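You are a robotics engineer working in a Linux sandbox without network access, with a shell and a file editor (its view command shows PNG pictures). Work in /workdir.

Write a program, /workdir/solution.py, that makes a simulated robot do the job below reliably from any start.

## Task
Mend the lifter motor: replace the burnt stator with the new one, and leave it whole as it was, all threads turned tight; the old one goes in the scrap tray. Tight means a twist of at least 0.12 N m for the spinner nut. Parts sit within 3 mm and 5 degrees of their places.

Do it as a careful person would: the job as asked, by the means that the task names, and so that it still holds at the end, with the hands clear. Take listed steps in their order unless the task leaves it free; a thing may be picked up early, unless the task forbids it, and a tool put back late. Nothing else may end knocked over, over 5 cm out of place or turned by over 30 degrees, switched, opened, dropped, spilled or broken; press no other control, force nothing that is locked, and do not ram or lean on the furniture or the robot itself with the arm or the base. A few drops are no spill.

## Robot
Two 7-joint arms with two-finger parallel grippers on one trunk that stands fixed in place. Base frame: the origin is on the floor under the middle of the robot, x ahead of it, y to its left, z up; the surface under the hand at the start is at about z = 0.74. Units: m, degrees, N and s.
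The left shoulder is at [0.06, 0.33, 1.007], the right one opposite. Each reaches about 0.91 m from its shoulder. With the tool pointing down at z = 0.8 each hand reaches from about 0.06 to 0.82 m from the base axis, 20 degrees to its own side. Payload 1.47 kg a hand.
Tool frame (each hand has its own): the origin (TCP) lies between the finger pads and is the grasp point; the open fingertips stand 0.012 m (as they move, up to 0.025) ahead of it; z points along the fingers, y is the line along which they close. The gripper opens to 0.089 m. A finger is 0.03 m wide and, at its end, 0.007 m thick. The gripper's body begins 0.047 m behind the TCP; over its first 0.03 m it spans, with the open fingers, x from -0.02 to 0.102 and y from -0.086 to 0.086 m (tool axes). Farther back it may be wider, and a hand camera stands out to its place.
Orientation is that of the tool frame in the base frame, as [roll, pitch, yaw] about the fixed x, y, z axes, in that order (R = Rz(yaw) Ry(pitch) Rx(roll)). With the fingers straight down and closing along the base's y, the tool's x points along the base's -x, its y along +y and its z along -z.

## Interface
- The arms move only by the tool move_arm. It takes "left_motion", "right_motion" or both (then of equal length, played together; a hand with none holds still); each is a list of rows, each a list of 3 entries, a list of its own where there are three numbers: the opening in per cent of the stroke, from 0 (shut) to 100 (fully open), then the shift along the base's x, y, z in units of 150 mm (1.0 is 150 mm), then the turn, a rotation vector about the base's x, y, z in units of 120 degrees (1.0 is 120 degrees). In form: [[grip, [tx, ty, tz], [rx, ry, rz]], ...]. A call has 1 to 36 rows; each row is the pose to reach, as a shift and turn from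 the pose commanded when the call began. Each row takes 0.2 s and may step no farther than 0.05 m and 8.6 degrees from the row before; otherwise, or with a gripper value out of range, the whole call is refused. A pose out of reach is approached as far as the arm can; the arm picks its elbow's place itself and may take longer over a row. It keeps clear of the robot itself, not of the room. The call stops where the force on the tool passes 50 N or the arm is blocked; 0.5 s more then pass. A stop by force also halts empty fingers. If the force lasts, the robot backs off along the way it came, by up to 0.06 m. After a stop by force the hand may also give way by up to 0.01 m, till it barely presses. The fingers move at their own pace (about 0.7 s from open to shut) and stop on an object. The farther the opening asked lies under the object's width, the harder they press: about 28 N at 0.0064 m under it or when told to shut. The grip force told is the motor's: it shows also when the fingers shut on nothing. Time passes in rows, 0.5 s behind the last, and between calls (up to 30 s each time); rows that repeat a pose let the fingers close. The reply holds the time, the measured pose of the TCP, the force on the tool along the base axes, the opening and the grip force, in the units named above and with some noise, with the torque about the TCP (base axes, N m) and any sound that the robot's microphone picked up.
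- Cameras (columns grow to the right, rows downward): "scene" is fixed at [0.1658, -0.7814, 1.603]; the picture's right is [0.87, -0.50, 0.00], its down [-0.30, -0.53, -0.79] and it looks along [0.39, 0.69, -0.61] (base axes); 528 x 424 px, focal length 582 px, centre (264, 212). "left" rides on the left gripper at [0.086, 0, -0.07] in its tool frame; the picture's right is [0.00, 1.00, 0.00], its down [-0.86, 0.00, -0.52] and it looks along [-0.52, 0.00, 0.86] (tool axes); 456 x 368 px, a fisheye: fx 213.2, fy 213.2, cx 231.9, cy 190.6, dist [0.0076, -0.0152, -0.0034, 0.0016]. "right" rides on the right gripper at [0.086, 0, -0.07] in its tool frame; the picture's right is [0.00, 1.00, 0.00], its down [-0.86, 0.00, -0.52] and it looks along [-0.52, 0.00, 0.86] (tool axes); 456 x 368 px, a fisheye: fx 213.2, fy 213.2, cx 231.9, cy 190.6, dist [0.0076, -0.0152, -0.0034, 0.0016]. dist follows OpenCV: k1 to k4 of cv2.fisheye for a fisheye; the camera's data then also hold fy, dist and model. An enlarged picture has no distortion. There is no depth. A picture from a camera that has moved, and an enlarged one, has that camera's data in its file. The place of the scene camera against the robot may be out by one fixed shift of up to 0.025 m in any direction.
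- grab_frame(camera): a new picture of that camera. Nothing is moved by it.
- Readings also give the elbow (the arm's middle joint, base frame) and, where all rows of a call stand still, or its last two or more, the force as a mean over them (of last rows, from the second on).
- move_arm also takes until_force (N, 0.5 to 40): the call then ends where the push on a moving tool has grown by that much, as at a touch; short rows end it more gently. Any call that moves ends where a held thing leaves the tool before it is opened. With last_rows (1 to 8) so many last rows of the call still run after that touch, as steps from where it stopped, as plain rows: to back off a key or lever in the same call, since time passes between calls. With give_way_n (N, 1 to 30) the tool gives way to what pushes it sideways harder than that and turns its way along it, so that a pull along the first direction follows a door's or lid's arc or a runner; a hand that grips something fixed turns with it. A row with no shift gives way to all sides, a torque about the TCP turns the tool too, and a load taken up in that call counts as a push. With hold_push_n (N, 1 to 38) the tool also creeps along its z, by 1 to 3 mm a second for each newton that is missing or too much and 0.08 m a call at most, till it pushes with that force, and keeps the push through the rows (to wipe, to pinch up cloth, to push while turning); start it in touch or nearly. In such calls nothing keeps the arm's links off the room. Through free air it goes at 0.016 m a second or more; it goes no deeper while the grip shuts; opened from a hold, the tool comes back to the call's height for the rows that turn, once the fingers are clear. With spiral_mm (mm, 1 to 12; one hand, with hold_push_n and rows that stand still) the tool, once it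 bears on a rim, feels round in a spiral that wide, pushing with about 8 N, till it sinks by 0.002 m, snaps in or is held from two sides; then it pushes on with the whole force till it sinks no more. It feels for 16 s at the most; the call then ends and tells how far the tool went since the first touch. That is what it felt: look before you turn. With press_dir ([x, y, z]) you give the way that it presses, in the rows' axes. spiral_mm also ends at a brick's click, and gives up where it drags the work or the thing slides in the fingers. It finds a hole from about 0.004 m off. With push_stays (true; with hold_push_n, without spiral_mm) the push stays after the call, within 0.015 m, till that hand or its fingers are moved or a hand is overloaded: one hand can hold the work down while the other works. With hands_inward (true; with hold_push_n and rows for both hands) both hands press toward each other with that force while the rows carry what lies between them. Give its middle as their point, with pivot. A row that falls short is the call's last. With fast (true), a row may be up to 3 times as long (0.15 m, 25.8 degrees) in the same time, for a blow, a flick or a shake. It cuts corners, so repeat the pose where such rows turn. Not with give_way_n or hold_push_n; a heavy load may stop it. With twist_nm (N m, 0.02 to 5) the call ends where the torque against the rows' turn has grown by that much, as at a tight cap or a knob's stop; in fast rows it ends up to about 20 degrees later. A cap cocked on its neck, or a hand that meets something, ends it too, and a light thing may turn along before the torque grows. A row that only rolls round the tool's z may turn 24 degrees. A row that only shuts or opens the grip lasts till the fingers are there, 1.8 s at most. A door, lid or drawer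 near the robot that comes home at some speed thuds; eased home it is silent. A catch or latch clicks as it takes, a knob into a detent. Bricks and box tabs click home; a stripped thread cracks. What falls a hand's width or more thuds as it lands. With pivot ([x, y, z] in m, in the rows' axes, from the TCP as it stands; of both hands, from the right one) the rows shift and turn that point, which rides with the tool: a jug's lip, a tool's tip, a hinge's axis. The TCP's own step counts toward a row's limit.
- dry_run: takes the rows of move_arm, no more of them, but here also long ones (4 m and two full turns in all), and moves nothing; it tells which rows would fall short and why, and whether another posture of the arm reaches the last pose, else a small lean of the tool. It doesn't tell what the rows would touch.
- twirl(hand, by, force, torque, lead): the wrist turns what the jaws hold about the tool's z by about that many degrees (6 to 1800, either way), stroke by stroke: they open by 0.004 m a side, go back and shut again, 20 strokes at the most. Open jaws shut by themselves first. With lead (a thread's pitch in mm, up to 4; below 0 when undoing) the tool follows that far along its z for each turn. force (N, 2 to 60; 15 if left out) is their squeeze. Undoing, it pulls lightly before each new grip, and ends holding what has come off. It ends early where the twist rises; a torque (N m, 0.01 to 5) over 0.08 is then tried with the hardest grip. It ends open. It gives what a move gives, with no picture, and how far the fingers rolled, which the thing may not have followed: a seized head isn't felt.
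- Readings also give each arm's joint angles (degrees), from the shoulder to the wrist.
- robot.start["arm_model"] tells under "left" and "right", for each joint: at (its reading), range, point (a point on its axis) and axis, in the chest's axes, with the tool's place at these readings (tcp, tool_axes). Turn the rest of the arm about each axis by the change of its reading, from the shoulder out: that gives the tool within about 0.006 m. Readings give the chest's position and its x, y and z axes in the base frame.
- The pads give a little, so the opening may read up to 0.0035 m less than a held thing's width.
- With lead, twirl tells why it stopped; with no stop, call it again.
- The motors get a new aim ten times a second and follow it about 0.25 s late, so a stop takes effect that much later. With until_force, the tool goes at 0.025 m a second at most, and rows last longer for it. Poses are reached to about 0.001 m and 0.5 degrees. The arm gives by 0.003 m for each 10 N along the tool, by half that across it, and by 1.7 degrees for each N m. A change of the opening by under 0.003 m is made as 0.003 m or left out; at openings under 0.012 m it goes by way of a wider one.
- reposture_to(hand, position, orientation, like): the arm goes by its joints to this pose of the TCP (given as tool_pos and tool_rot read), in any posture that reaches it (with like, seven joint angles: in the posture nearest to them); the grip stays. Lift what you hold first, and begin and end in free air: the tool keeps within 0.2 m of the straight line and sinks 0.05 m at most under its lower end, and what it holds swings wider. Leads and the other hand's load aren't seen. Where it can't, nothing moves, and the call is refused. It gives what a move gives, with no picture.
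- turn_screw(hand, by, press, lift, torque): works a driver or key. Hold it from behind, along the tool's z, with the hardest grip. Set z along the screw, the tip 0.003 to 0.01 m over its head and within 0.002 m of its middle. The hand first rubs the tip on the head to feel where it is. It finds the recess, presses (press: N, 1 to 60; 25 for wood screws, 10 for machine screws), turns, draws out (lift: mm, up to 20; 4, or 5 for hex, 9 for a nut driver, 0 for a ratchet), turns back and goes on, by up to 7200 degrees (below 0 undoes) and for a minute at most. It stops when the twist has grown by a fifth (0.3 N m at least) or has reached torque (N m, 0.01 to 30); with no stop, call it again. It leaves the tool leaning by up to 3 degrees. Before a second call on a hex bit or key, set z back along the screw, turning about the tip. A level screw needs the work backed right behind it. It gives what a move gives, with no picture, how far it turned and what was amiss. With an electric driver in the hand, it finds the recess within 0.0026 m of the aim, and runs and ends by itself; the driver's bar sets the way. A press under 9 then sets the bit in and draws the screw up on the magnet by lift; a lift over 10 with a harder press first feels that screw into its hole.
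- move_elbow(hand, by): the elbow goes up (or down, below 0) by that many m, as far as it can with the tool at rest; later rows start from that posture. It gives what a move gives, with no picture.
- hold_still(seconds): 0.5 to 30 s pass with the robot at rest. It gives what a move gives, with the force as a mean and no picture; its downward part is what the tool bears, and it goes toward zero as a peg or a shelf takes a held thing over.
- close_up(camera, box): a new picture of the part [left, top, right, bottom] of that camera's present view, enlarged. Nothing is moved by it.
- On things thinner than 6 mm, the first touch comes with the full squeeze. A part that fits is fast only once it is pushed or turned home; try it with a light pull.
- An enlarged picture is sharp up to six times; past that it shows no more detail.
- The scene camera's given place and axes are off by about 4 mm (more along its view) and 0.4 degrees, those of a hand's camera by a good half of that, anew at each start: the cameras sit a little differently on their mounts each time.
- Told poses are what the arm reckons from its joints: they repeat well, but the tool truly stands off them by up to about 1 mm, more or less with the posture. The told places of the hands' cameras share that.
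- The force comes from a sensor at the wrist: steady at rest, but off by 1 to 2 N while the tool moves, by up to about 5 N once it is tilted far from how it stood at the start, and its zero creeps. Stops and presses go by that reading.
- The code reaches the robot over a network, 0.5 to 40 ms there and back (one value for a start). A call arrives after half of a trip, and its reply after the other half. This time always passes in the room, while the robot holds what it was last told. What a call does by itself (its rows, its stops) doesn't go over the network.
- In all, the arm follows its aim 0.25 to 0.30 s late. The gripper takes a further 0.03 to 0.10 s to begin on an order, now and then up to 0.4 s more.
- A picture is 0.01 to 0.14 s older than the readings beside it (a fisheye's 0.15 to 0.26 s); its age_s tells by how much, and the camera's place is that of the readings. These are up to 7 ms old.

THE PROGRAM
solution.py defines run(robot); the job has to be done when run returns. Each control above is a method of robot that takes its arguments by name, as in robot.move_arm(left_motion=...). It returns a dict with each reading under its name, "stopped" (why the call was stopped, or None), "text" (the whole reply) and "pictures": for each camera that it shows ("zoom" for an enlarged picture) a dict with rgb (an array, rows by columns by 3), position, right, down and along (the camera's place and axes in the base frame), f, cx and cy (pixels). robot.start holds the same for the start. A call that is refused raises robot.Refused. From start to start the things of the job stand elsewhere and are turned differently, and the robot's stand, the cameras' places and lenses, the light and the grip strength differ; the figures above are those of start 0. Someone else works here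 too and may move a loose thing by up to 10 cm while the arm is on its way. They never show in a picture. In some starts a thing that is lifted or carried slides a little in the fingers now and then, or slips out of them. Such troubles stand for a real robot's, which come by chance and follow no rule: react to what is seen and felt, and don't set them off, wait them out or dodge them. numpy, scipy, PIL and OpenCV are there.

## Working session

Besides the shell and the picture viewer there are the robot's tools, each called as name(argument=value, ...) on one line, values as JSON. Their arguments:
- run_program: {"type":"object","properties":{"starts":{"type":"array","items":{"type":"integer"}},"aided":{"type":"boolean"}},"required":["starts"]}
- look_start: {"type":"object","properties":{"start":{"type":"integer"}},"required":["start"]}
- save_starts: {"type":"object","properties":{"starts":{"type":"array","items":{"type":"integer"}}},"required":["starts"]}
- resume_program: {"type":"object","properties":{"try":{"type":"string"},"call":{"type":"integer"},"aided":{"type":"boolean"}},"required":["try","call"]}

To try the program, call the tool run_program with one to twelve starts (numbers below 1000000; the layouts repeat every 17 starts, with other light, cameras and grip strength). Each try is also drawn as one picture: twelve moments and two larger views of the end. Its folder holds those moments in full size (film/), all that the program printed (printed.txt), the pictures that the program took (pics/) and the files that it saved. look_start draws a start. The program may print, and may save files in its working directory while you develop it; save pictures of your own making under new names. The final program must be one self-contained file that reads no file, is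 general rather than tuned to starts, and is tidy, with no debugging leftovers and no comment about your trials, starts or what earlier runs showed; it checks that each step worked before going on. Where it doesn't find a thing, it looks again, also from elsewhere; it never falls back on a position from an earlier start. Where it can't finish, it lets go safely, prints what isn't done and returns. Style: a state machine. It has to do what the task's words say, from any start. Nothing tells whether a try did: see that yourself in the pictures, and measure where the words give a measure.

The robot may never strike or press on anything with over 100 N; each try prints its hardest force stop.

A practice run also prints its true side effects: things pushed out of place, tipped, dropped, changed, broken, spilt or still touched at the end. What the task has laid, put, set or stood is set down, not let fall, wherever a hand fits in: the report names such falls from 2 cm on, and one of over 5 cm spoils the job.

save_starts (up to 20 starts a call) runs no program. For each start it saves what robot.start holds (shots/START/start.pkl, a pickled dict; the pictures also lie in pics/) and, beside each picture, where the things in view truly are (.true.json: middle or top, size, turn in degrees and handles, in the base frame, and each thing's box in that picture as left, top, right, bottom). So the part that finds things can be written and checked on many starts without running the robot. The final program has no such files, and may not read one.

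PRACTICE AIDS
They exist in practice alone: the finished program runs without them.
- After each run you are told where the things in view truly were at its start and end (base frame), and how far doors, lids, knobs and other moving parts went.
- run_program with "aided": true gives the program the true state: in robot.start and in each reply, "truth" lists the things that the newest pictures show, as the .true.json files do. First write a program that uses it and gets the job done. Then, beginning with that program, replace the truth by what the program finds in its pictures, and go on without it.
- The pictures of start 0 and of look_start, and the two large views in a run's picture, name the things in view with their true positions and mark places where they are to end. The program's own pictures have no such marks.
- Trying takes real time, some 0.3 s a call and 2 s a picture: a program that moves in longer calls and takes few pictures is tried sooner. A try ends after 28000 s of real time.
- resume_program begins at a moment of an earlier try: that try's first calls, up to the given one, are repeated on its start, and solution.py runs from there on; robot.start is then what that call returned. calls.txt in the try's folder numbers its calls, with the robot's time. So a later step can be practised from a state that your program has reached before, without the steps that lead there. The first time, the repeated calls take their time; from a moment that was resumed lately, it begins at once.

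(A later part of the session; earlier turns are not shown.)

```bash
cd /workdir && grep -n -i "50 N\|passed\|backed" runs/076_start4/log.txt | cut -c1-420; grep -n "STOP" runs/076_start4/log.txt | grep -v "force on the tool change" | cut -c1-330
```

```text
129:  112 feel<pull_off<_EXPERIMENT R 21 [0.634, 0.0276, 0.8213] [-180.0, -45.5, 30.4] J7 18.8 E1.21 F [-3.8, -4.9, 6.2] g 0.042 {'until_force': 35} STOP stopped in row 8 (left hand): the force on the tool passed its limit at 50 N (the readings are from after the stop); the commanded pose is now the measured one ['heard: pop', 'stops so far: 1, the hardest at 50 N']
130:  113 feel<lift<pull_off R 6 [0.6324, 0.0272, 0.8218] [-180.0, -45.0, 30.4] J7 18.7 E1.21 F [0.39, 0.12, -0.67] g 0.042 {'until_force': 8}  ['stops so far: 1, the hardest at 50 N']
131:  114 move<lift<pull_off R 9 [0.6326, 0.0271, 0.8686] [-180.0, -45.0, 30.4] J7 18.3 E1.23 F [0.36, 0.24, -0.75] g 0.042   ['stops so far: 1, the hardest at 50 N']
132:  115 move<pull_off<_EXPERIMENT L 5 [0.6411, 0.1504, 0.855] [149.7, -0.2, 0.2] J7 -18.4 E1.23 F [-0.39, 0.71, -0.18] g 0.0   ['stops so far: 1, the hardest at 50 N']
133:  116 move<travel<travel L 11 [0.4798, 0.3601, 1.0003] [179.9, -15.0, 0.1] J7 1.2 E1.30 F [-0.59, 0.97, 0.22] g 0.0   ['stops so far: 1, the hardest at 50 N']
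134:  117 move<travel<set_down R 8 [0.5529, 0.1657, 0.8362] [179.9, -44.7, 45.5] J7 16.0 E1.21 F [0.18, 0.65, -0.86] g 0.042   ['stops so far: 1, the hardest at 50 N']
135:  118 feel<lower<set_down R 11 [0.5532, 0.1655, 0.8068] [179.9, -44.7, 45.5] J7 15.9 E1.19 F [0.25, 0.57, -0.72] g 0.042 {'until_force': 6}  ['stops so far: 1, the hardest at 50 N']
138:  120 feel<set_down<park R 25 [0.5531, 0.1645, 0.7867] [179.9, -44.7, 45.5] J7 15.8 E1.18 F [0.4, 0.0, -0.6] g 0.042 {'until_force': 3} STOP stopped in row 16 (right hand): the force on the tool change ['stops so far: 1, the hardest at 50 N']
139:  121 grip<release<set_down R 4 [0.5531, 0.1644, 0.7867] [179.9, -44.7, 45.5] J7 15.8 E1.18 F [0.25, 0.04, -0.51] g 0.0521   ['stops so far: 1, the hardest at 50 N']
140:  122 move<set_down<park R 5 [0.5534, 0.1648, 0.8437] [179.9, -44.7, 45.5] J7 15.4 E1.21 F [0.24, 0.3, -0.44] g 0.0521   ['stops so far: 1, the hardest at 50 N']
142:  123 move<travel<travel R 17 [0.4794, -0.3595, 0.9999] [-179.9, -14.8, 0.1] J7 4.8 E1.30 F [0.16, -0.05, -0.27] g 0.0521   ['stops so far: 1, the hardest at 50 N']
143:  124 move<travel<hover L 10 [0.5231, 0.0914, 0.9822] [-179.9, -25.1, -27.1] J7 0.6 E1.30 F [0.11, 0.92, -0.04] g 0.0887   ['stops so far: 1, the hardest at 50 N']
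146:  126 move<travel<travel L 10 [0.4799, 0.3599, 1.0001] [179.9, -15.0, 0.1] J7 1.2 E1.30 F [-0.25, 0.93, 0.39] g 0.0887   ['stops so far: 1, the hardest at 50 N']
147:  127 move<travel<reach R 15 [0.6376, 0.0301, 0.8432] [-179.9, -14.9, 30.0] J7 -1.7 E1.20 F [0.47, 0.7, -0.45] g 0.0448   ['stops so far: 1, the hardest at 50 N']
149:  129 move<reach<take R 4 [0.6375, 0.0301, 0.8432] [-180.0, -15.0, 30.7] J7 -2.5 E1.20 F [0.39, 0.14, -0.48] g 0.0448   ['stops so far: 1, the hardest at 50 N']
150:  130 feel<reach<take R 18 [0.6377, 0.0305, 0.8067] [-179.9, -15.0, 30.7] J7 -2.7 E1.19 F [0.4, 0.11, -0.4] g 0.0448 {'until_force': 4}  ['stops so far: 1, the hardest at 50 N']
151:  131 grip<grasp<take R 4 [0.6378, 0.0304, 0.8067] [-180.0, -15.0, 30.7] J7 -2.7 E1.19 F [0.38, 0.08, -0.37] g 0.0348   ['stops so far: 1, the hardest at 50 N']
152:  132 feel<lift<take R 6 [0.6376, 0.0304, 0.8146] [-180.0, -15.0, 30.7] J7 -2.6 E1.19 F [0.22, 0.44, -1.0] g 0.0348 {'until_force': 8}  ['stops so far: 1, the hardest at 50 N']
153:  133 move<lift<take R 7 [0.638, 0.0311, 0.8435] [-180.0, -15.0, 30.7] J7 -2.2 E1.20 F [0.13, 0.22, -0.98] g 0.0348   ['stops so far: 1, the hardest at 50 N']
154:  134 move<travel<stand_back R 10 [0.7301, -0.1316, 0.8433] [-179.8, -14.8, 85.4] J7 -75.9 E1.15 F [0.24, 0.2, -0.64] g 0.0348   ['stops so far: 1, the hardest at 50 N']
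156:  136 move<travel<set_down R 5 [0.7339, -0.0815, 0.8426] [179.9, -14.7, 85.5] J7 -71.3 E1.13 F [0.36, 0.35, -0.76] g 0.0348   ['stops so far: 1, the hardest at 50 N']
157:  137 feel<lower<set_down R 12 [0.7345, -0.0815, 0.8089] [179.9, -14.7, 85.5] J7 -71.9 E1.12 F [0.35, 0.41, -0.88] g 0.0348 {'until_force': 6}  ['stops so far: 1, the hardest at 50 N']
160:  139 feel<set_down<scrap R 25 [0.7353, -0.0812, 0.787] [179.9, -14.7, 85.5] J7 -72.3 E1.11 F [0.6, 0.3, 0.3] g 0.0348 {'until_force': 3} STOP stopped in row 19 (right hand): the force on the tool change ['stops so far: 1, the hardest at 50 N']
161:  140 grip<release<set_down R 4 [0.7353, -0.0812, 0.7871] [179.9, -14.7, 85.5] J7 -72.3 E1.11 F [0.12, 0.31, -0.13] g 0.0448   ['stops so far: 1, the hardest at 50 N']
162:  141 move<set_down<scrap R 5 [0.7344, -0.081, 0.8438] [179.9, -14.7, 85.5] J7 -71.1 E1.13 F [-0.11, 0.41, -0.16] g 0.0448   ['stops so far: 1, the hardest at 50 N']
164:  142 move<travel<travel R 14 [0.4799, -0.36, 0.9999] [179.9, -14.8, 0.2] J7 -5.1 E1.30 F [-0.35, -0.1, -0.27] g 0.0448   ['stops so far: 1, the hardest at 50 N']
165:  143 move<travel<hover L 10 [0.5227, 0.0917, 0.983] [179.6, -25.0, -27.0] J7 -0.2 E1.30 F [0.31, 0.95, 0.18] g 0.0887   ['stops so far: 1, the hardest at 50 N']
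169:  145 move<travel<travel L 10 [0.4799, 0.36, 0.9997] [-179.9, -14.9, -0.2] J7 1.1 E1.30 F [-0.66, 1.18, 0.35] g 0.0887   ['stops so far: 1, the hardest at 50 N']
170:  146 move<travel<reach R 19 [0.72, -0.2001, 0.8433] [-179.3, 22.1, -88.4] J7 83.3 E1.17 F [0.26, 0.49, -0.3] g 0.0448   ['stops so far: 1, the hardest at 50 N']
172:  148 move<reach<take R 4 [0.7198, -0.1996, 0.8432] [179.6, 23.3, -89.8] J7 84.0 E1.17 F [0.13, 0.48, -0.06] g 0.0448   ['stops so far: 1, the hardest at 50 N']
173:  149 feel<lower<reach R 13 [0.7199, -0.2003, 0.8046] [179.6, 23.2, -89.8] J7 82.3 E1.16 F [0.1, 0.38, -0.03] g 0.0448 {'until_force': 6}  ['stops so far: 1, the hardest at 50 N']
175:  151 move<reach<take R 4 [0.7197, -0.2001, 0.8046] [179.8, 21.6, -89.8] J7 83.4 E1.16 F [-0.04, 0.36, -0.07] g 0.0448   ['stops so far: 1, the hardest at 50 N']
176:  152 feel<reach<take R 15 [0.7193, -0.2004, 0.7753] [179.8, 21.6, -89.8] J7 82.2 E1.15 F [0.0, 0.44, -0.3] g 0.0448 {'until_force': 4}  ['stops so far: 1, the hardest at 50 N']
177:  153 grip<grasp<take R 4 [0.7194, -0.2005, 0.7755] [179.8, 21.6, -89.8] J7 82.2 E1.15 F [0.06, 0.3, -0.1] g 0.0336   ['stops so far: 1, the hardest at 50 N']
178:  154 move<lift<take R 5 [0.7197, -0.2004, 0.8435] [179.8, 21.6, -89.8] J7 84.8 E1.17 F [-0.36, 0.61, -0.71] g 0.0336   ['stops so far: 1, the hardest at 50 N']
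179:  155 move<travel<stand_back R 14 [0.6573, -0.0782, 0.8431] [179.8, 3.6, -21.9] J7 46.7 E1.18 F [0.06, 0.39, -0.98] g 0.0336   ['stops so far: 1, the hardest at 50 N']
180:  156 move<travel<stand_back R 14 [0.5961, 0.0439, 0.843] [-179.9, -14.8, 45.8] J7 -1.4 E1.22 F [-0.22, 0.51, -0.74] g 0.0336   ['stops so far: 1, the hardest at 50 N']
182:  158 move<slide_on<fit R 5 [0.6378, 0.0297, 0.8432] [-179.9, -14.8, 45.8] J7 -5.6 E1.20 F [0.0, 0.43, -0.75] g 0.0336   ['stops so far: 1, the hardest at 50 N']
185:  160 move<slide_on<fit R 4 [0.6382, 0.03, 0.8292] [-179.9, -14.8, 45.8] J7 -5.3 E1.19 F [0.03, 0.51, -0.82] g 0.0336   ['stops so far: 1, the hardest at 50 N']
186:  161 feel<slide_on<fit R 30 [0.6382, 0.0299, 0.8082] [-179.9, -14.8, 45.8] J7 -5.0 E1.18 F [0.2, 0.4, 0.4] g 0.0336 {'until_force': 7} STOP stopped in row 23 (right hand): the force on the tool change ['stops so far: 1, the hardest at 50 N']
187:  162 grip<release<fit R 4 [0.6382, 0.0298, 0.8083] [-179.9, -14.8, 45.8] J7 -5.0 E1.18 F [0.05, 0.47, 0.01] g 0.0448   ['stops so far: 1, the hardest at 50 N']
188:  163 move<fit<f R 4 [0.6382, 0.0305, 0.8429] [-179.9, -14.8, 45.8] J7 -5.7 E1.20 F [-0.15, 0.52, -0.05] g 0.0448   ['stops so far: 1, the hardest at 50 N']
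190:  165 move<travel<travel R 15 [0.4803, -0.3598, 0.9998] [179.9, -14.7, 0.4] J7 -9.2 E1.30 F [-0.46, 0.23, -0.42] g 0.0448   ['stops so far: 1, the hardest at 50 N']
191:  166 move<travel<approach_motor L 13 [0.6388, 0.0322, 0.8743] [180.0, 0.2, -27.4] J7 -0.5 E1.19 F [-0.14, -0.18, 0.65] g 0.0887   ['stops so far: 1, the hardest at 50 N']
194:  168 move<travel<hover L 8 [0.5234, 0.0915, 0.9825] [-179.8, -24.9, -27.4] J7 0.3 E1.30 F [-0.25, 1.18, -0.01] g 0.0887   ['stops so far: 1, the hardest at 50 N']
195:  170 move<travel<hover L 8 [0.637, 0.102, 0.8535] [-179.9, -24.9, -21.6] J7 -1.8 E1.25 F [0.4, 1.07, -0.14] g 0.0887   ['stops so far: 1, the hardest at 50 N']
204:  174 move<travel<reach L 7 [0.5594, 0.1708, 0.8435] [-179.9, 0.0, -15.1] J7 1.2 E1.27 F [-0.87, 0.47, 0.16] g 0.0517   ['stops so far: 1, the hardest at 50 N']
206:  176 move<reach<take L 4 [0.5597, 0.1692, 0.8436] [-179.9, 0.0, -15.1] J7 1.4 E1.27 F [-0.46, 0.06, 0.12] g 0.0517   ['stops so far: 1, the hardest at 50 N']
207:  177 feel<lower<reach L 12 [0.5596, 0.17, 0.8111] [-179.9, 0.0, -15.1] J7 0.2 E1.26 F [-0.48, 0.15, 0.4] g 0.0517 {'until_force': 6}  ['stops so far: 1, the hardest at 50 N']
209:  179 feel<reach<take L 15 [0.5595, 0.1702, 0.7814] [-179.9, 0.0, -15.1] J7 -0.2 E1.25 F [-0.38, 0.27, 0.48] g 0.0517 {'until_force': 4}  ['stops so far: 1, the hardest at 50 N']
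210:  180 grip<grasp<take L 4 [0.5594, 0.1701, 0.7815] [-180.0, 0.0, -15.1] J7 -0.3 E1.25 F [-0.61, 0.26, 0.26] g 0.042   ['stops so far: 1, the hardest at 50 N']
211:  181 move<lift<take L 5 [0.5592, 0.17, 0.8414] [-179.9, 0.0, -15.1] J7 0.7 E1.27 F [-0.97, 0.24, -0.03] g 0.042   ['stops so far: 1, the hardest at 50 N']
212:  182 move<travel<stand_back L 8 [0.6028, 0.0067, 0.8366] [179.9, 0.0, -29.8] J7 0.8 E1.20 F [-0.45, 0.17, -0.09] g 0.042   ['stops so far: 1, the hardest at 50 N']
214:  184 move<slide_on<fit L 5 [0.641, 0.0312, 0.8379] [180.0, 0.1, -29.9] J7 -2.9 E1.18 F [-0.58, 0.28, -0.06] g 0.042   ['stops so far: 1, the hardest at 50 N']
217:  186 move<slide_on<fit L 4 [0.6415, 0.031, 0.8262] [180.0, 0.1, -30.4] J7 -3.3 E1.18 F [-0.58, 0.24, -0.08] g 0.042   ['stops so far: 1, the hardest at 50 N']
218:  187 feel<slide_on<fit L 28 [0.6405, 0.0306, 0.8097] [180.0, 0.1, -30.4] J7 -3.3 E1.17 F [-0.7, 0.7, 1.1] g 0.042 {'until_force': 7} STOP stopped in row 19 (left hand): the force on the tool changed ['stops so far: 1, the hardest at 50 N']
219:  188 grip<release<fit L 4 [0.6405, 0.0306, 0.8098] [180.0, 0.1, -30.4] J7 -3.3 E1.17 F [-0.44, 0.5, 0.39] g 0.0521   ['stops so far: 1, the hardest at 50 N']
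220:  189 move<fit<f L 5 [0.6408, 0.0315, 0.8695] [180.0, 0.1, -30.4] J7 -3.3 E1.19 F [-0.75, 0.34, 0.3] g 0.0521   ['stops so far: 1, the hardest at 50 N']
223:  191 move<travel<hover L 8 [0.5243, 0.0912, 0.9827] [-179.8, -24.9, -27.3] J7 0.2 E1.30 F [-0.47, 1.6, 0.15] g 0.0887   ['stops so far: 1, the hardest at 50 N']
225:  193 move<travel<snap L 8 [0.6409, 0.0308, 0.8697] [180.0, 0.0, -27.3] J7 0.1 E1.19 F [-0.31, 0.17, -0.01] g 0.0228   ['stops so far: 1, the hardest at 50 N']
227:  195 move<snap<_EXPERIMENT L 4 [0.6411, 0.031, 0.8597] [180.0, 0.0, -27.3] J7 0.1 E1.19 F [-0.34, 0.37, 0.33] g 0.0228   ['stops so far: 1, the hardest at 50 N']
228:  196 feel<snap<_EXPERIMENT L 22 [0.6411, 0.0303, 0.8252] [180.0, 0.0, -27.3] J7 0.3 E1.18 F [-0.8, 0.5, 0.8] g 0.0228 {'until_force': 4} STOP stopped in row 16 (left hand): the force on the tool changed ['stops so far: 1, the hardest at 50 N']
229:  197 press<snap<_EXPERIMENT L 8 [0.6419, 0.0294, 0.8237] [-179.9, -0.1, -27.3] J7 0.3 E1.18 F [-9.69, 5.15, 20.63] g 0.0239 {'hold_push_n': 26}  ['heard: snap', 'stops so far: 1, the hardest at 50 N']
230:  198 press<snap<_EXPERIMENT L 8 [0.6405, 0.0302, 0.8244] [180.0, 0.0, -27.3] J7 0.3 E1.18 F [-1.62, 0.82, 4.76] g 0.0228 {'hold_push_n': 1}  ['stops so far: 1, the hardest at 50 N']
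234:  199 move<travel<hover L 5 [0.6406, 0.0304, 0.8707] [-179.9, 0.3, -27.3] J7 0.4 E1.19 F [-0.83, 0.34, 0.48] g 0.0887   ['stops so far: 1, the hardest at 50 N']
235:  200 move<travel<hover L 8 [0.5241, 0.0913, 0.9842] [-179.9, -25.0, -27.4] J7 -0.2 E1.30 F [-0.26, 1.48, -0.08] g 0.0887   ['stops so far: 1, the hardest at 50 N']
248:  203 move<travel<reach L 14 [0.6912, 0.1139, 0.8697] [180.0, 0.2, -90.1] J7 -70.7 E1.18 F [-0.66, 0.55, 0.46] g 0.0283   ['stops so far: 1, the hardest at 50 N']
251:  206 move<reach<take L 4 [0.6898, 0.1136, 0.8706] [180.0, 0.2, -90.1] J7 -70.6 E1.18 F [-0.89, 0.43, 0.26] g 0.0283   ['stops so far: 1, the hardest at 50 N']
252:  207 feel<lower<reach L 18 [0.6903, 0.1133, 0.8115] [180.0, 0.2, -90.1] J7 -70.4 E1.16 F [-0.46, -0.06, 0.46] g 0.0283 {'until_force': 6}  ['stops so far: 1, the hardest at 50 N']
255:  210 feel<reach<take L 15 [0.6903, 0.1138, 0.7817] [-179.9, 0.2, -90.1] J7 -70.4 E1.15 F [-0.75, 0.39, 0.45] g 0.0283 {'until_force': 4}  ['stops so far: 1, the hardest at 50 N']
256:  211 grip<grasp<take L 4 [0.6903, 0.1132, 0.7875] [179.9, 0.1, -90.2] J7 -70.5 E1.15 F [-5.22, 1.52, 7.83] g 0.0061   ['stops so far: 1, the hardest at 50 N']
257:  212 move<lift<take L 6 [0.6905, 0.1137, 0.8638] [-179.9, 0.2, -90.1] J7 -70.3 E1.17 F [-0.87, 0.37, 0.53] g 0.0025   ['stops so far: 1, the hardest at 50 N']
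258:  213 move<lift<take L 4 [0.6901, 0.1129, 0.8709] [-179.9, 0.2, -90.1] J7 -70.2 E1.18 F [-0.53, 0.34, 0.2] g 0.0025   ['stops so far: 1, the hardest at 50 N']
259:  214 move<travel<set_down L 8 [0.6054, -0.0462, 0.8705] [-165.0, -0.2, -90.0] J7 -46.1 E1.22 F [-0.41, 0.46, 0.33] g 0.0025   ['stops so far: 1, the hardest at 50 N']
260:  215 feel<lower<set_down L 19 [0.6054, -0.0466, 0.8095] [-165.0, -0.2, -90.0] J7 -44.4 E1.20 F [-0.24, 0.68, 0.14] g 0.0025 {'until_force': 6}  ['stops so far: 1, the hardest at 50 N']
261:  217 feel<tip_over<tip_over L 26 [0.6053, -0.0465, 0.7881] [-165.0, -0.2, -90.1] J7 -43.7 E1.19 F [-0.1, 0.8, 0.8] g 0.0025 {'until_force': 3} STOP stopped in row 17 (left hand): the force on the tool changed ['stops so far: 1, the hardest at 50 N']
262:  218 grip<tip_over<tip_over L 4 [0.6053, -0.0466, 0.7881] [-165.0, -0.2, -90.1] J7 -43.7 E1.19 F [-0.38, 0.78, 0.35] g 0.0148   ['stops so far: 1, the hardest at 50 N']
263:  219 feel<tip_over<tip_over L 4 [0.6054, -0.0465, 0.7869] [-165.0, -0.2, -90.1] J7 -43.7 E1.19 F [-0.29, 0.59, 0.35] g 0.0148 {'until_force': 4}  ['stops so far: 1, the hardest at 50 N']
264:  220 feel<tip_over<tip_over L 16 [0.5807, -0.0463, 0.787] [-165.0, -0.2, -90.1] J7 -41.3 E1.20 F [-0.2, 0.75, 0.33] g 0.0148 {'until_force': 4}  ['stops so far: 1, the hardest at 50 N']
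265:  221 move<tip_over<tip_over L 6 [0.5805, -0.0463, 0.8705] [-165.0, -0.2, -90.1] J7 -43.5 E1.23 F [-0.35, 0.92, 0.53] g 0.0148   ['stops so far: 1, the hardest at 50 N']
266:  222 move<travel<approach_motor L 13 [0.6404, 0.0305, 0.8755] [179.9, -0.2, -27.5] J7 -3.3 E1.19 F [-0.52, 0.35, 0.4] g 0.0887   ['stops so far: 1, the hardest at 50 N']
268:  224 move<travel<travel L 13 [0.4798, 0.36, 1.0004] [179.8, -14.9, -0.1] J7 4.0 E1.29 F [-0.35, 1.16, 0.48] g 0.0887   ['stops so far: 1, the hardest at 50 N']
269:  225 move<travel<hover R 11 [0.5494, -0.1026, 0.8702] [-179.9, -24.7, 25.2] J7 8.6 E1.29 F [0.33, 0.74, -0.49] g 0.0883   ['stops so far: 1, the hardest at 50 N']
279:  229 move<travel<travel R 11 [0.48, -0.3597, 0.9994] [180.0, -14.7, 0.4] J7 -9.2 E1.30 F [-0.18, -0.09, -0.24] g 0.0883   ['stops so far: 1, the hardest at 50 N']
< truncated lines 85-135 >
...3] J7 -8.2 E1.19 F [-0.3, -0.03, 0.76] g 0.0887   ['stops so far: 1, the hardest at 50 N']
386:  308 move<travel<travel L 13 [0.4796, 0.3598, 0.9994] [179.8, -14.5, 0.3] J7 10.4 E1.29 F [-0.35, 1.35, 0.95] g 0.0887   ['stops so far: 1, the hardest at 50 N']
387:  309 move<travel<hover R 11 [0.5499, -0.0939, 0.8697] [179.9, -25.1, 25.9] J7 14.2 E1.28 F [-0.06, 0.33, -0.72] g 0.0887   ['stops so far: 1, the hardest at 50 N']
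397:  313 move<travel<travel R 11 [0.48, -0.3595, 1.0006] [-179.9, -15.0, -0.2] J7 -12.7 E1.30 F [-0.79, -0.5, -0.37] g 0.0887   ['stops so far: 1, the hardest at 50 N']
398:  314 move<travel<hover L 10 [0.524, 0.091, 0.9844] [179.7, -24.4, -26.9] J7 3.8 E1.30 F [0.32, 0.87, 0.37] g 0.0887   ['stops so far: 1, the hardest at 50 N']
404:  316 move<travel<travel L 10 [0.4797, 0.3601, 1.0] [179.9, -14.7, 0.0] J7 10.8 E1.29 F [-0.46, 1.36, 0.66] g 0.0887   ['stops so far: 1, the hardest at 50 N']
405:  317 move<travel<reach R 17 [0.6038, -0.1017, 0.8705] [180.0, -0.1, 91.0] J7 -58.0 E1.23 F [-0.14, 0.15, -0.4] g 0.0276   ['stops so far: 1, the hardest at 50 N']
408:  320 move<reach<take R 4 [0.604, -0.1009, 0.8701] [180.0, -0.1, 91.0] J7 -57.9 E1.23 F [-0.38, 0.11, -0.38] g 0.0276   ['stops so far: 1, the hardest at 50 N']
409:  321 feel<lower<reach R 18 [0.6038, -0.1009, 0.8115] [180.0, -0.1, 91.0] J7 -55.4 E1.22 F [-0.17, 0.0, -0.27] g 0.0276 {'until_force': 6}  ['stops so far: 1, the hardest at 50 N']
412:  324 move<reach<take R 4 [0.6039, -0.1008, 0.8116] [180.0, -0.1, 91.0] J7 -55.4 E1.22 F [-0.18, -0.04, -0.21] g 0.0276   ['stops so far: 1, the hardest at 50 N']
413:  325 feel<reach<take R 16 [0.6041, -0.1007, 0.7809] [180.0, -0.1, 91.0] J7 -54.4 E1.20 F [-0.32, 0.08, -0.11] g 0.0276 {'until_force': 4}  ['stops so far: 1, the hardest at 50 N']
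414:  326 grip<grasp<take R 4 [0.6092, -0.0996, 0.7903] [178.9, -0.1, 90.9] J7 -54.2 E1.21 F [1.8, -0.15, 7.77] g 0.0015   ['stops so far: 1, the hardest at 50 N']
415:  327 move<lift<take R 6 [0.6041, -0.1008, 0.861] [180.0, -0.1, 91.0] J7 -57.0 E1.23 F [-0.75, 0.03, -0.14] g 0.0015   ['stops so far: 1, the hardest at 50 N']
416:  328 move<lift<take R 4 [0.6094, -0.0997, 0.8706] [179.0, 0.0, 91.0] J7 -56.9 E1.23 F [-0.36, -0.15, -0.4] g 0.0015   ['stops so far: 1, the hardest at 50 N']
417:  329 move<travel<set_down R 6 [0.5967, -0.1124, 0.8704] [-165.0, 0.0, 90.4] J7 -61.5 E1.20 F [-0.76, -0.08, -0.11] g 0.0015   ['stops so far: 1, the hardest at 50 N']
418:  330 feel<lower<set_down R 19 [0.5969, -0.1125, 0.8091] [-165.0, 0.0, 90.4] J7 -61.2 E1.18 F [-0.52, 0.16, -0.29] g 0.0015 {'until_force': 6}  ['stops so far: 1, the hardest at 50 N']
419:  332 feel<tip_over<tip_over R 26 [0.5974, -0.1124, 0.7906] [-165.0, 0.0, 90.4] J7 -61.1 E1.17 F [-0.5, 0.0, 0.5] g 0.0015 {'until_force': 3} STOP stopped in row 16 (right hand): the force on the tool change ['stops so far: 1, the hardest at 50 N']
420:  333 grip<tip_over<tip_over R 4 [0.5974, -0.1124, 0.7906] [-165.0, 0.0, 90.4] J7 -61.1 E1.17 F [-0.47, -0.03, 0.07] g 0.0141   ['stops so far: 1, the hardest at 50 N']
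421:  334 feel<tip_over<tip_over R 5 [0.5968, -0.1127, 0.7869] [-165.0, 0.0, 90.4] J7 -61.1 E1.17 F [-0.67, 0.05, -0.05] g 0.0141 {'until_force': 4}  ['stops so far: 1, the hardest at 50 N']
422:  335 feel<tip_over<tip_over R 16 [0.6213, -0.1123, 0.7869] [-165.0, 0.0, 90.4] J7 -62.2 E1.15 F [-0.48, 0.05, -0.31] g 0.0141 {'until_force': 4}  ['stops so far: 1, the hardest at 50 N']
423:  336 move<tip_over<tip_over R 6 [0.6217, -0.1124, 0.8703] [-165.0, 0.0, 90.4] J7 -62.7 E1.17 F [-0.88, 0.05, 0.17] g 0.0141   ['stops so far: 1, the hardest at 50 N']
424:  337 move<travel<travel R 17 [0.4799, -0.3595, 0.9996] [179.8, -14.9, -0.1] J7 -13.1 E1.30 F [-0.51, -0.1, -0.41] g 0.0141   ['stops so far: 1, the hardest at 50 N']
425:  338 move<travel<approach_motor L 13 [0.6409, 0.0306, 0.8757] [179.8, 0.4, -27.3] J7 -8.9 E1.18 F [-0.39, 0.14, 0.78] g 0.0887   ['stops so far: 1, the hardest at 50 N']
427:  340 move<travel<travel L 13 [0.4798, 0.3597, 1.0003] [179.9, -14.7, 0.0] J7 11.1 E1.29 F [-0.63, 1.34, 0.64] g 0.0887   ['stops so far: 1, the hardest at 50 N']
428:  341 move<travel<hover R 11 [0.5491, -0.1035, 0.8699] [179.8, -25.0, 24.7] J7 17.1 E1.29 F [-0.28, 0.36, -0.22] g 0.0887   ['stops so far: 1, the hardest at 50 N']
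438:  345 move<travel<travel R 11 [0.48, -0.3597, 1.0002] [180.0, -15.0, 0.0] J7 -15.0 E1.29 F [-0.89, -0.18, -0.18] g 0.0887   ['stops so far: 1, the hardest at 50 N']
439:  346 move<travel<hover L 10 [0.5243, 0.0904, 0.9845] [179.9, -24.8, -27.3] J7 4.1 E1.30 F [0.45, 1.19, 0.56] g 0.0887   ['stops so far: 1, the hardest at 50 N']
452:  349 move<travel<reach L 15 [0.6155, -0.0473, 0.8705] [179.9, 0.3, -91.2] J7 -63.8 E1.17 F [-0.4, 0.19, 0.85] g 0.0279   ['stops so far: 1, the hardest at 50 N']
455:  352 move<reach<take L 4 [0.6163, -0.048, 0.8706] [179.9, 0.3, -91.1] J7 -63.7 E1.16 F [-0.19, 0.32, 0.93] g 0.0279   ['stops so far: 1, the hardest at 50 N']
456:  353 feel<lower<reach L 18 [0.6166, -0.0485, 0.8113] [179.9, 0.3, -91.1] J7 -64.1 E1.15 F [-0.37, 0.23, 0.87] g 0.0279 {'until_force': 6}  ['stops so far: 1, the hardest at 50 N']
459:  356 feel<reach<take L 16 [0.6164, -0.0492, 0.7812] [179.9, 0.3, -91.1] J7 -65.1 E1.14 F [-0.39, 0.28, 0.73] g 0.0279 {'until_force': 4}  ['stops so far: 1, the hardest at 50 N']
460:  357 grip<grasp<take L 4 [0.6168, -0.0501, 0.7881] [179.8, 0.2, -91.3] J7 -65.1 E1.14 F [-3.82, 2.3, 8.4] g 0.0068   ['stops so far: 1, the hardest at 50 N']
461:  358 move<lift<take L 6 [0.6164, -0.0487, 0.864] [179.9, 0.3, -91.1] J7 -63.7 E1.16 F [-0.64, 0.51, 0.92] g 0.0025   ['stops so far: 1, the hardest at 50 N']
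462:  359 move<lift<take L 4 [0.6169, -0.0506, 0.8701] [179.9, 0.3, -91.1] J7 -63.5 E1.16 F [-0.3, 0.32, 0.85] g 0.0025   ['stops so far: 1, the hardest at 50 N']
463:  360 move<travel<set_down L 6 [0.6047, -0.0469, 0.8704] [-165.0, -0.1, -90.0] J7 -56.9 E1.21 F [0.07, 0.91, 0.86] g 0.0025   ['stops so far: 1, the hardest at 50 N']
464:  361 feel<lower<set_down L 19 [0.6052, -0.0466, 0.809] [-165.0, -0.1, -90.0] J7 -57.9 E1.19 F [0.21, 1.03, 1.02] g 0.0025 {'until_force': 6}  ['stops so far: 1, the hardest at 50 N']
465:  363 feel<tip_over<tip_over L 26 [0.6055, -0.0471, 0.7914] [-165.0, -0.1, -90.0] J7 -57.8 E1.18 F [0.1, 0.5, 1.0] g 0.0025 {'until_force': 3} STOP stopped in row 15 (left hand): the force on the tool changed ['stops so far: 1, the hardest at 50 N']
466:  364 grip<tip_over<tip_over L 4 [0.6055, -0.047, 0.7914] [-165.0, -0.1, -90.0] J7 -57.8 E1.18 F [0.05, 0.57, 0.82] g 0.0148   ['stops so far: 1, the hardest at 50 N']
467:  365 feel<tip_over<tip_over L 6 [0.6054, -0.0469, 0.7869] [-165.0, -0.1, -90.0] J7 -57.8 E1.18 F [-0.08, 0.66, 0.83] g 0.0148 {'until_force': 4}  ['stops so far: 1, the hardest at 50 N']
468:  366 feel<tip_over<tip_over L 16 [0.5803, -0.0464, 0.7871] [-165.0, -0.1, -90.0] J7 -56.0 E1.20 F [-0.08, 0.86, 0.86] g 0.0148 {'until_force': 4}  ['stops so far: 1, the hardest at 50 N']
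469:  367 move<tip_over<tip_over L 6 [0.5805, -0.0466, 0.87] [-165.0, -0.1, -90.0] J7 -54.8 E1.23 F [-0.08, 1.13, 0.82] g 0.0148   ['stops so far: 1, the hardest at 50 N']
470:  368 move<travel<approach_motor L 13 [0.6405, 0.0307, 0.8755] [-179.8, 0.1, -27.3] J7 -11.8 E1.18 F [-0.41, 0.17, 0.59] g 0.0887   ['stops so far: 1, the hardest at 50 N']
472:  370 move<travel<travel L 13 [0.4799, 0.3598, 0.9999] [180.0, -14.9, -0.1] J7 16.1 E1.28 F [-0.34, 1.16, 0.69] g 0.0887   ['stops so far: 1, the hardest at 50 N']
473:  371 move<travel<hover R 11 [0.5495, -0.1034, 0.8701] [180.0, -25.0, 24.6] J7 17.8 E1.29 F [-0.57, 0.52, -0.45] g 0.0887   ['stops so far: 1, the hardest at 50 N']
483:  375 move<travel<travel R 11 [0.4793, -0.3598, 1.0004] [-179.9, -15.2, -0.1] J7 -16.1 E1.29 F [-1.17, -0.09, -0.14] g 0.0887   ['stops so far: 1, the hardest at 50 N']
484:  376 move<travel<hover L 10 [0.5245, 0.0907, 0.984] [180.0, -25.0, -27.4] J7 6.9 E1.30 F [0.42, 0.93, 0.64] g 0.0887   ['stops so far: 1, the hardest at 50 N']
490:  378 move<travel<travel L 10 [0.4794, 0.3598, 1.0] [-179.8, -15.2, -0.2] J7 16.8 E1.28 F [-0.21, 1.25, 0.65] g 0.0887   ['stops so far: 1, the hardest at 50 N']
491:  379 move<travel<reach R 16 [0.5942, -0.111, 0.8704] [-179.8, 0.0, 84.6] J7 -48.7 E1.24 F [-0.77, 0.39, -0.28] g 0.0283   ['stops so far: 1, the hardest at 50 N']
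494:  382 move<reach<take R 4 [0.5942, -0.111, 0.8704] [-179.8, 0.0, 84.6] J7 -48.7 E1.24 F [-0.9, 0.25, -0.1] g 0.0283   ['stops so far: 1, the hardest at 50 N']
495:  383 feel<lower<reach R 18 [0.5945, -0.1104, 0.8114] [-179.8, 0.0, 84.6] J7 -46.4 E1.22 F [-1.02, 0.35, -0.25] g 0.0283 {'until_force': 6}  ['stops so far: 1, the hardest at 50 N']
498:  386 feel<reach<take R 16 [0.5946, -0.1106, 0.7815] [-179.8, 0.0, 84.6] J7 -45.3 E1.21 F [-1.04, 0.36, 0.0] g 0.0283 {'until_force': 4}  ['stops so far: 1, the hardest at 50 N']
499:  387 grip<grasp<take R 4 [0.5994, -0.1099, 0.7899] [179.1, -0.3, 84.4] J7 -45.2 E1.21 F [1.12, 0.3, 6.88] g 0.0032   ['stops so far: 1, the hardest at 50 N']
500:  388 move<lift<take R 6 [0.5945, -0.1109, 0.862] [-179.9, 0.0, 84.6] J7 -48.7 E1.23 F [-1.14, 0.29, -0.18] g 0.0011   ['stops so far: 1, the hardest at 50 N']
501:  389 move<lift<take R 4 [0.5995, -0.1099, 0.871] [179.0, 0.0, 84.6] J7 -48.6 E1.24 F [-1.04, 0.51, -0.39] g 0.0011   ['stops so far: 1, the hardest at 50 N']
502:  390 move<travel<set_down R 6 [0.5967, -0.1024, 0.8703] [-165.0, 0.0, 90.1] J7 -57.7 E1.19 F [-1.13, 0.38, -0.28] g 0.0011   ['stops so far: 1, the hardest at 50 N']
503:  391 feel<lower<set_down R 19 [0.5971, -0.1019, 0.809] [-165.0, 0.0, 90.1] J7 -57.3 E1.17 F [-1.02, 0.47, -0.24] g 0.0011 {'until_force': 6}  ['stops so far: 1, the hardest at 50 N']
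504:  393 feel<tip_over<tip_over R 26 [0.5978, -0.1022, 0.7919] [-165.0, 0.0, 90.1] J7 -57.2 E1.16 F [-1.1, 0.6, 0.6] g 0.0011 {'until_force': 3} STOP stopped in row 14 (right hand): the force on the tool change ['stops so far: 1, the hardest at 50 N']
505:  394 grip<tip_over<tip_over R 4 [0.5975, -0.1024, 0.7916] [-165.0, 0.0, 90.1] J7 -57.2 E1.16 F [-0.98, 0.6, -0.1] g 0.0127   ['stops so far: 1, the hardest at 50 N']
506:  395 feel<tip_over<tip_over R 6 [0.5975, -0.1025, 0.7875] [-165.0, 0.0, 90.1] J7 -57.2 E1.16 F [-0.87, 0.56, -0.31] g 0.0127 {'until_force': 4}  ['stops so far: 1, the hardest at 50 N']
507:  396 feel<tip_over<tip_over R 16 [0.622, -0.1026, 0.7875] [-165.0, 0.0, 90.1] J7 -58.8 E1.14 F [-1.04, 0.55, -0.23] g 0.0127 {'until_force': 4}  ['stops so far: 1, the hardest at 50 N']
508:  397 move<tip_over<tip_over R 6 [0.6222, -0.1024, 0.8706] [-165.0, 0.0, 90.1] J7 -59.4 E1.16 F [-1.09, 0.47, -0.03] g 0.0127   ['stops so far: 1, the hardest at 50 N']
509:  398 move<travel<travel R 17 [0.4796, -0.3595, 0.9995] [179.9, -15.1, 0.1] J7 -17.8 E1.29 F [-1.09, 0.27, -0.44] g 0.0127   ['stops so far: 1, the hardest at 50 N']
510:  399 move<travel<approach_motor L 13 [0.6401, 0.0306, 0.8756] [-179.8, -0.5, -27.6] J7 -13.1 E1.18 F [0.02, -0.15, 0.82] g 0.0887   ['stops so far: 1, the hardest at 50 N']
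512:  401 move<travel<travel L 13 [0.4798, 0.3597, 1.0004] [-179.5, -15.2, -0.3] J7 18.0 E1.28 F [-0.28, 1.19, 0.96] g 0.0887   ['stops so far: 1, the hardest at 50 N']
513:  402 move<travel<hover R 11 [0.5496, -0.0944, 0.8701] [180.0, -24.9, 25.6] J7 21.8 E1.28 F [-0.49, 0.88, -0.86] g 0.0887   ['stops so far: 1, the hardest at 50 N']
523:  406 move<travel<travel R 11 [0.4804, -0.3597, 1.0001] [-180.0, -15.0, 0.0] J7 -18.5 E1.29 F [-1.24, 0.11, -0.63] g 0.0887   ['stops so far: 1, the hardest at 50 N']
524:  407 move<travel<hover L 10 [0.5243, 0.0904, 0.9846] [-179.9, -25.2, -27.3] J7 8.4 E1.30 F [0.54, 0.86, 0.42] g 0.0887   ['stops so far: 1, the hardest at 50 N']
530:  409 move<travel<reach L 15 [0.6052, -0.071, 0.8708] [-179.9, -0.1, -95.4] J7 -69.7 E1.16 F [-0.24, 0.17, 0.86] g 0.0276   ['stops so far: 1, the hardest at 50 N']
532:  412 move<reach<take L 4 [0.6062, -0.0716, 0.8709] [-179.9, -0.1, -95.9] J7 -70.2 E1.15 F [-0.2, 0.15, 0.81] g 0.0276   ['stops so far: 1, the hardest at 50 N']
533:  413 feel<lower<reach L 18 [0.6061, -0.071, 0.8112] [-179.9, -0.1, -95.9] J7 -70.9 E1.14 F [-0.15, 0.0, 0.96] g 0.0276 {'until_force': 6}  ['stops so far: 1, the hardest at 50 N']
535:  416 feel<reach<take L 15 [0.6061, -0.0708, 0.7815] [-179.9, -0.1, -95.9] J7 -72.0 E1.13 F [-0.26, 0.4, 0.57] g 0.0276 {'until_force': 4}  ['stops so far: 1, the hardest at 50 N']
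536:  417 grip<grasp<take L 4 [0.6061, -0.0708, 0.7814] [-179.9, -0.1, -95.9] J7 -72.0 E1.13 F [-0.1, 0.28, 0.77] g 0.0181   ['stops so far: 1, the hardest at 50 N']
537:  418 move<lift<take L 6 [0.6059, -0.0712, 0.8706] [-179.9, -0.1, -95.9] J7 -70.0 E1.15 F [-0.22, 0.19, 0.98] g 0.0181   ['stops so far: 1, the hardest at 50 N']
538:  419 move<travel<stand_back L 15 [0.6034, -0.0299, 0.8705] [-180.0, -0.3, -3.9] J7 12.0 E1.17 F [-0.18, 0.29, 0.68] g 0.0181   ['stops so far: 1, the hardest at 50 N']
539:  420 move<travel<stand_back L 15 [0.5998, 0.0114, 0.8705] [-179.9, -0.1, 88.5] J7 94.5 E1.16 F [-0.06, 0.24, 0.73] g 0.0181   ['stops so far: 1, the hardest at 50 N']
541:  422 move<slide_on<fit L 5 [0.6411, 0.03, 0.8688] [-179.9, -0.1, 88.4] J7 93.7 E1.14 F [-0.14, 0.21, 0.69] g 0.0181   ['stops so far: 1, the hardest at 50 N']
544:  424 move<slide_on<fit L 4 [0.6412, 0.0287, 0.8566] [-179.9, -0.1, 88.5] J7 93.0 E1.14 F [-0.35, 0.2, 0.56] g 0.0181   ['stops so far: 1, the hardest at 50 N']
545:  425 feel<slide_on<fit L 20 [0.6412, 0.0287, 0.8365] [-179.9, -0.1, 88.5] J7 92.6 E1.13 F [-0.35, 0.12, 0.65] g 0.0181 {'until_force': 7}  ['stops so far: 1, the hardest at 50 N']
546:  426 feel<slide_on<fit L 19 [0.6417, 0.0285, 0.8303] [-179.8, -0.1, 88.5] J7 92.6 E1.13 F [-0.3, 0.1, 1.6] g 0.0181 {'until_force': 7} STOP stopped in row 10 (left hand): the force on the tool changed ['stops so far: 1, the hardest at 50 N']
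547:  427 grip<release<fit L 4 [0.6417, 0.0284, 0.8303] [-179.9, -0.1, 88.5] J7 92.6 E1.13 F [-0.31, 0.17, 1.22] g 0.0279   ['stops so far: 1, the hardest at 50 N']
548:  428 move<fit<f L 4 [0.641, 0.0289, 0.8693] [-179.9, -0.1, 88.5] J7 93.8 E1.14 F [-0.25, 0.33, 0.89] g 0.0279   ['stops so far: 1, the hardest at 50 N']
550:  431 move<travel<approach_motor L 18 [0.6412, 0.0294, 0.875] [-179.6, -0.1, -27.3] J7 -15.5 E1.17 F [0.09, 0.2, 0.64] g 0.0887   ['stops so far: 1, the hardest at 50 N']
66:  57 twirl<unscrew<_EXPERIMENT L 0 [0.6396, 0.0307, 0.8592] [-179.9, 0.3, 140.3] J7 158.5 E1.18 F [-0.2, 0.2, 0.1] g 0.0196 {'by': -900, 'force': 30, 'lead': -1.0} STOP it has come off its thread and is still held ['fingers rolled: -170.0', 'strokes: 2']
129:  112 feel<pull_off<_EXPERIMENT R 21 [0.634, 0.0276, 0.8213] [-180.0, -45.5, 30.4] J7 18.8 E1.21 F [-3.8, -4.9, 6.2] g 0.042 {'until_force': 35} STOP stopped in row 8 (left hand): the force on the tool passed its limit at 50 N (the readings are from after the stop); the commanded pose is now the measured one ['heard: pop', '
```

```bash
cd /workdir && cp -r sol sol_076 && ls && wc -l sol/*.py && ls tries 2>/dev/null | tail -5; cat dev/lg.sh; cat dev/build.py
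```

```text
dev
m.png
m0.png
m1.png
m_nut.png
m_washer.png
pics
runs
shots
sol
sol_022
sol_044
sol_049
sol_056
sol_061
sol_065
sol_076
solution.py
start0
  131 sol/a_geo.py
  263 sol/b_vis.py
  145 sol/c_parts.py
  223 sol/d_arm.py
  360 sol/e_bench.py
  464 sol/f_work.py
  358 sol/g_job.py
 1944 total
#!/bin/bash
# lg.sh RUN [from] [to] [pattern to drop]
f=$(ls -d /workdir/runs/$1* | head -1)/log.txt
awk -v a=${2:-0} -v b=${3:-99999} '{ if ($1+0>0) n=$1+0; else if ($1=="STATE") n=$2+0; if (n>=a && n<=b) print }' $f | grep -v -E "${4:-move<travel}" | sed -e 's/np.float64//g; s/STOP stopped in row \([0-9]*\) ([a-z]* hand): the force on the tool changed.*\(\[.*\]\)$/TOUCH\1 \2/; s/STOP stopped in row \([0-9]*\) ([a-z]* hand): the force on the tool changed.*/TOUCH\1/; s/until_force/uf/; s/true tilt/tt/; s/  */ /g' | cut -c1-${W:-210}
# build.py [clean] | [RUN N] [exp.py]
import sys,glob,pickle,base64
s=''.join(open(f).read() for f in sorted(glob.glob('/workdir/sol/?_*.py')))
a=sys.argv[1:]
if a!=['clean']:
    s+=open('/workdir/dev/dbg.py').read()
    if a and not a[0].endswith('.py'):
        snap=pickle.load(open(glob.glob('/workdir/runs/%s*/dbg.pkl'%a[0])[0],'rb'))[0][int(a[1])]
        s+='_RESUME=%r\n'%base64.b64encode(pickle.dumps(snap))
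    if a and a[-1].endswith('.py'): s+=open(a[-1]).read()
open('/workdir/solution.py','w').write(s); compile(s,'s','exec'); print(len(s.split('\n')),'lines')
```

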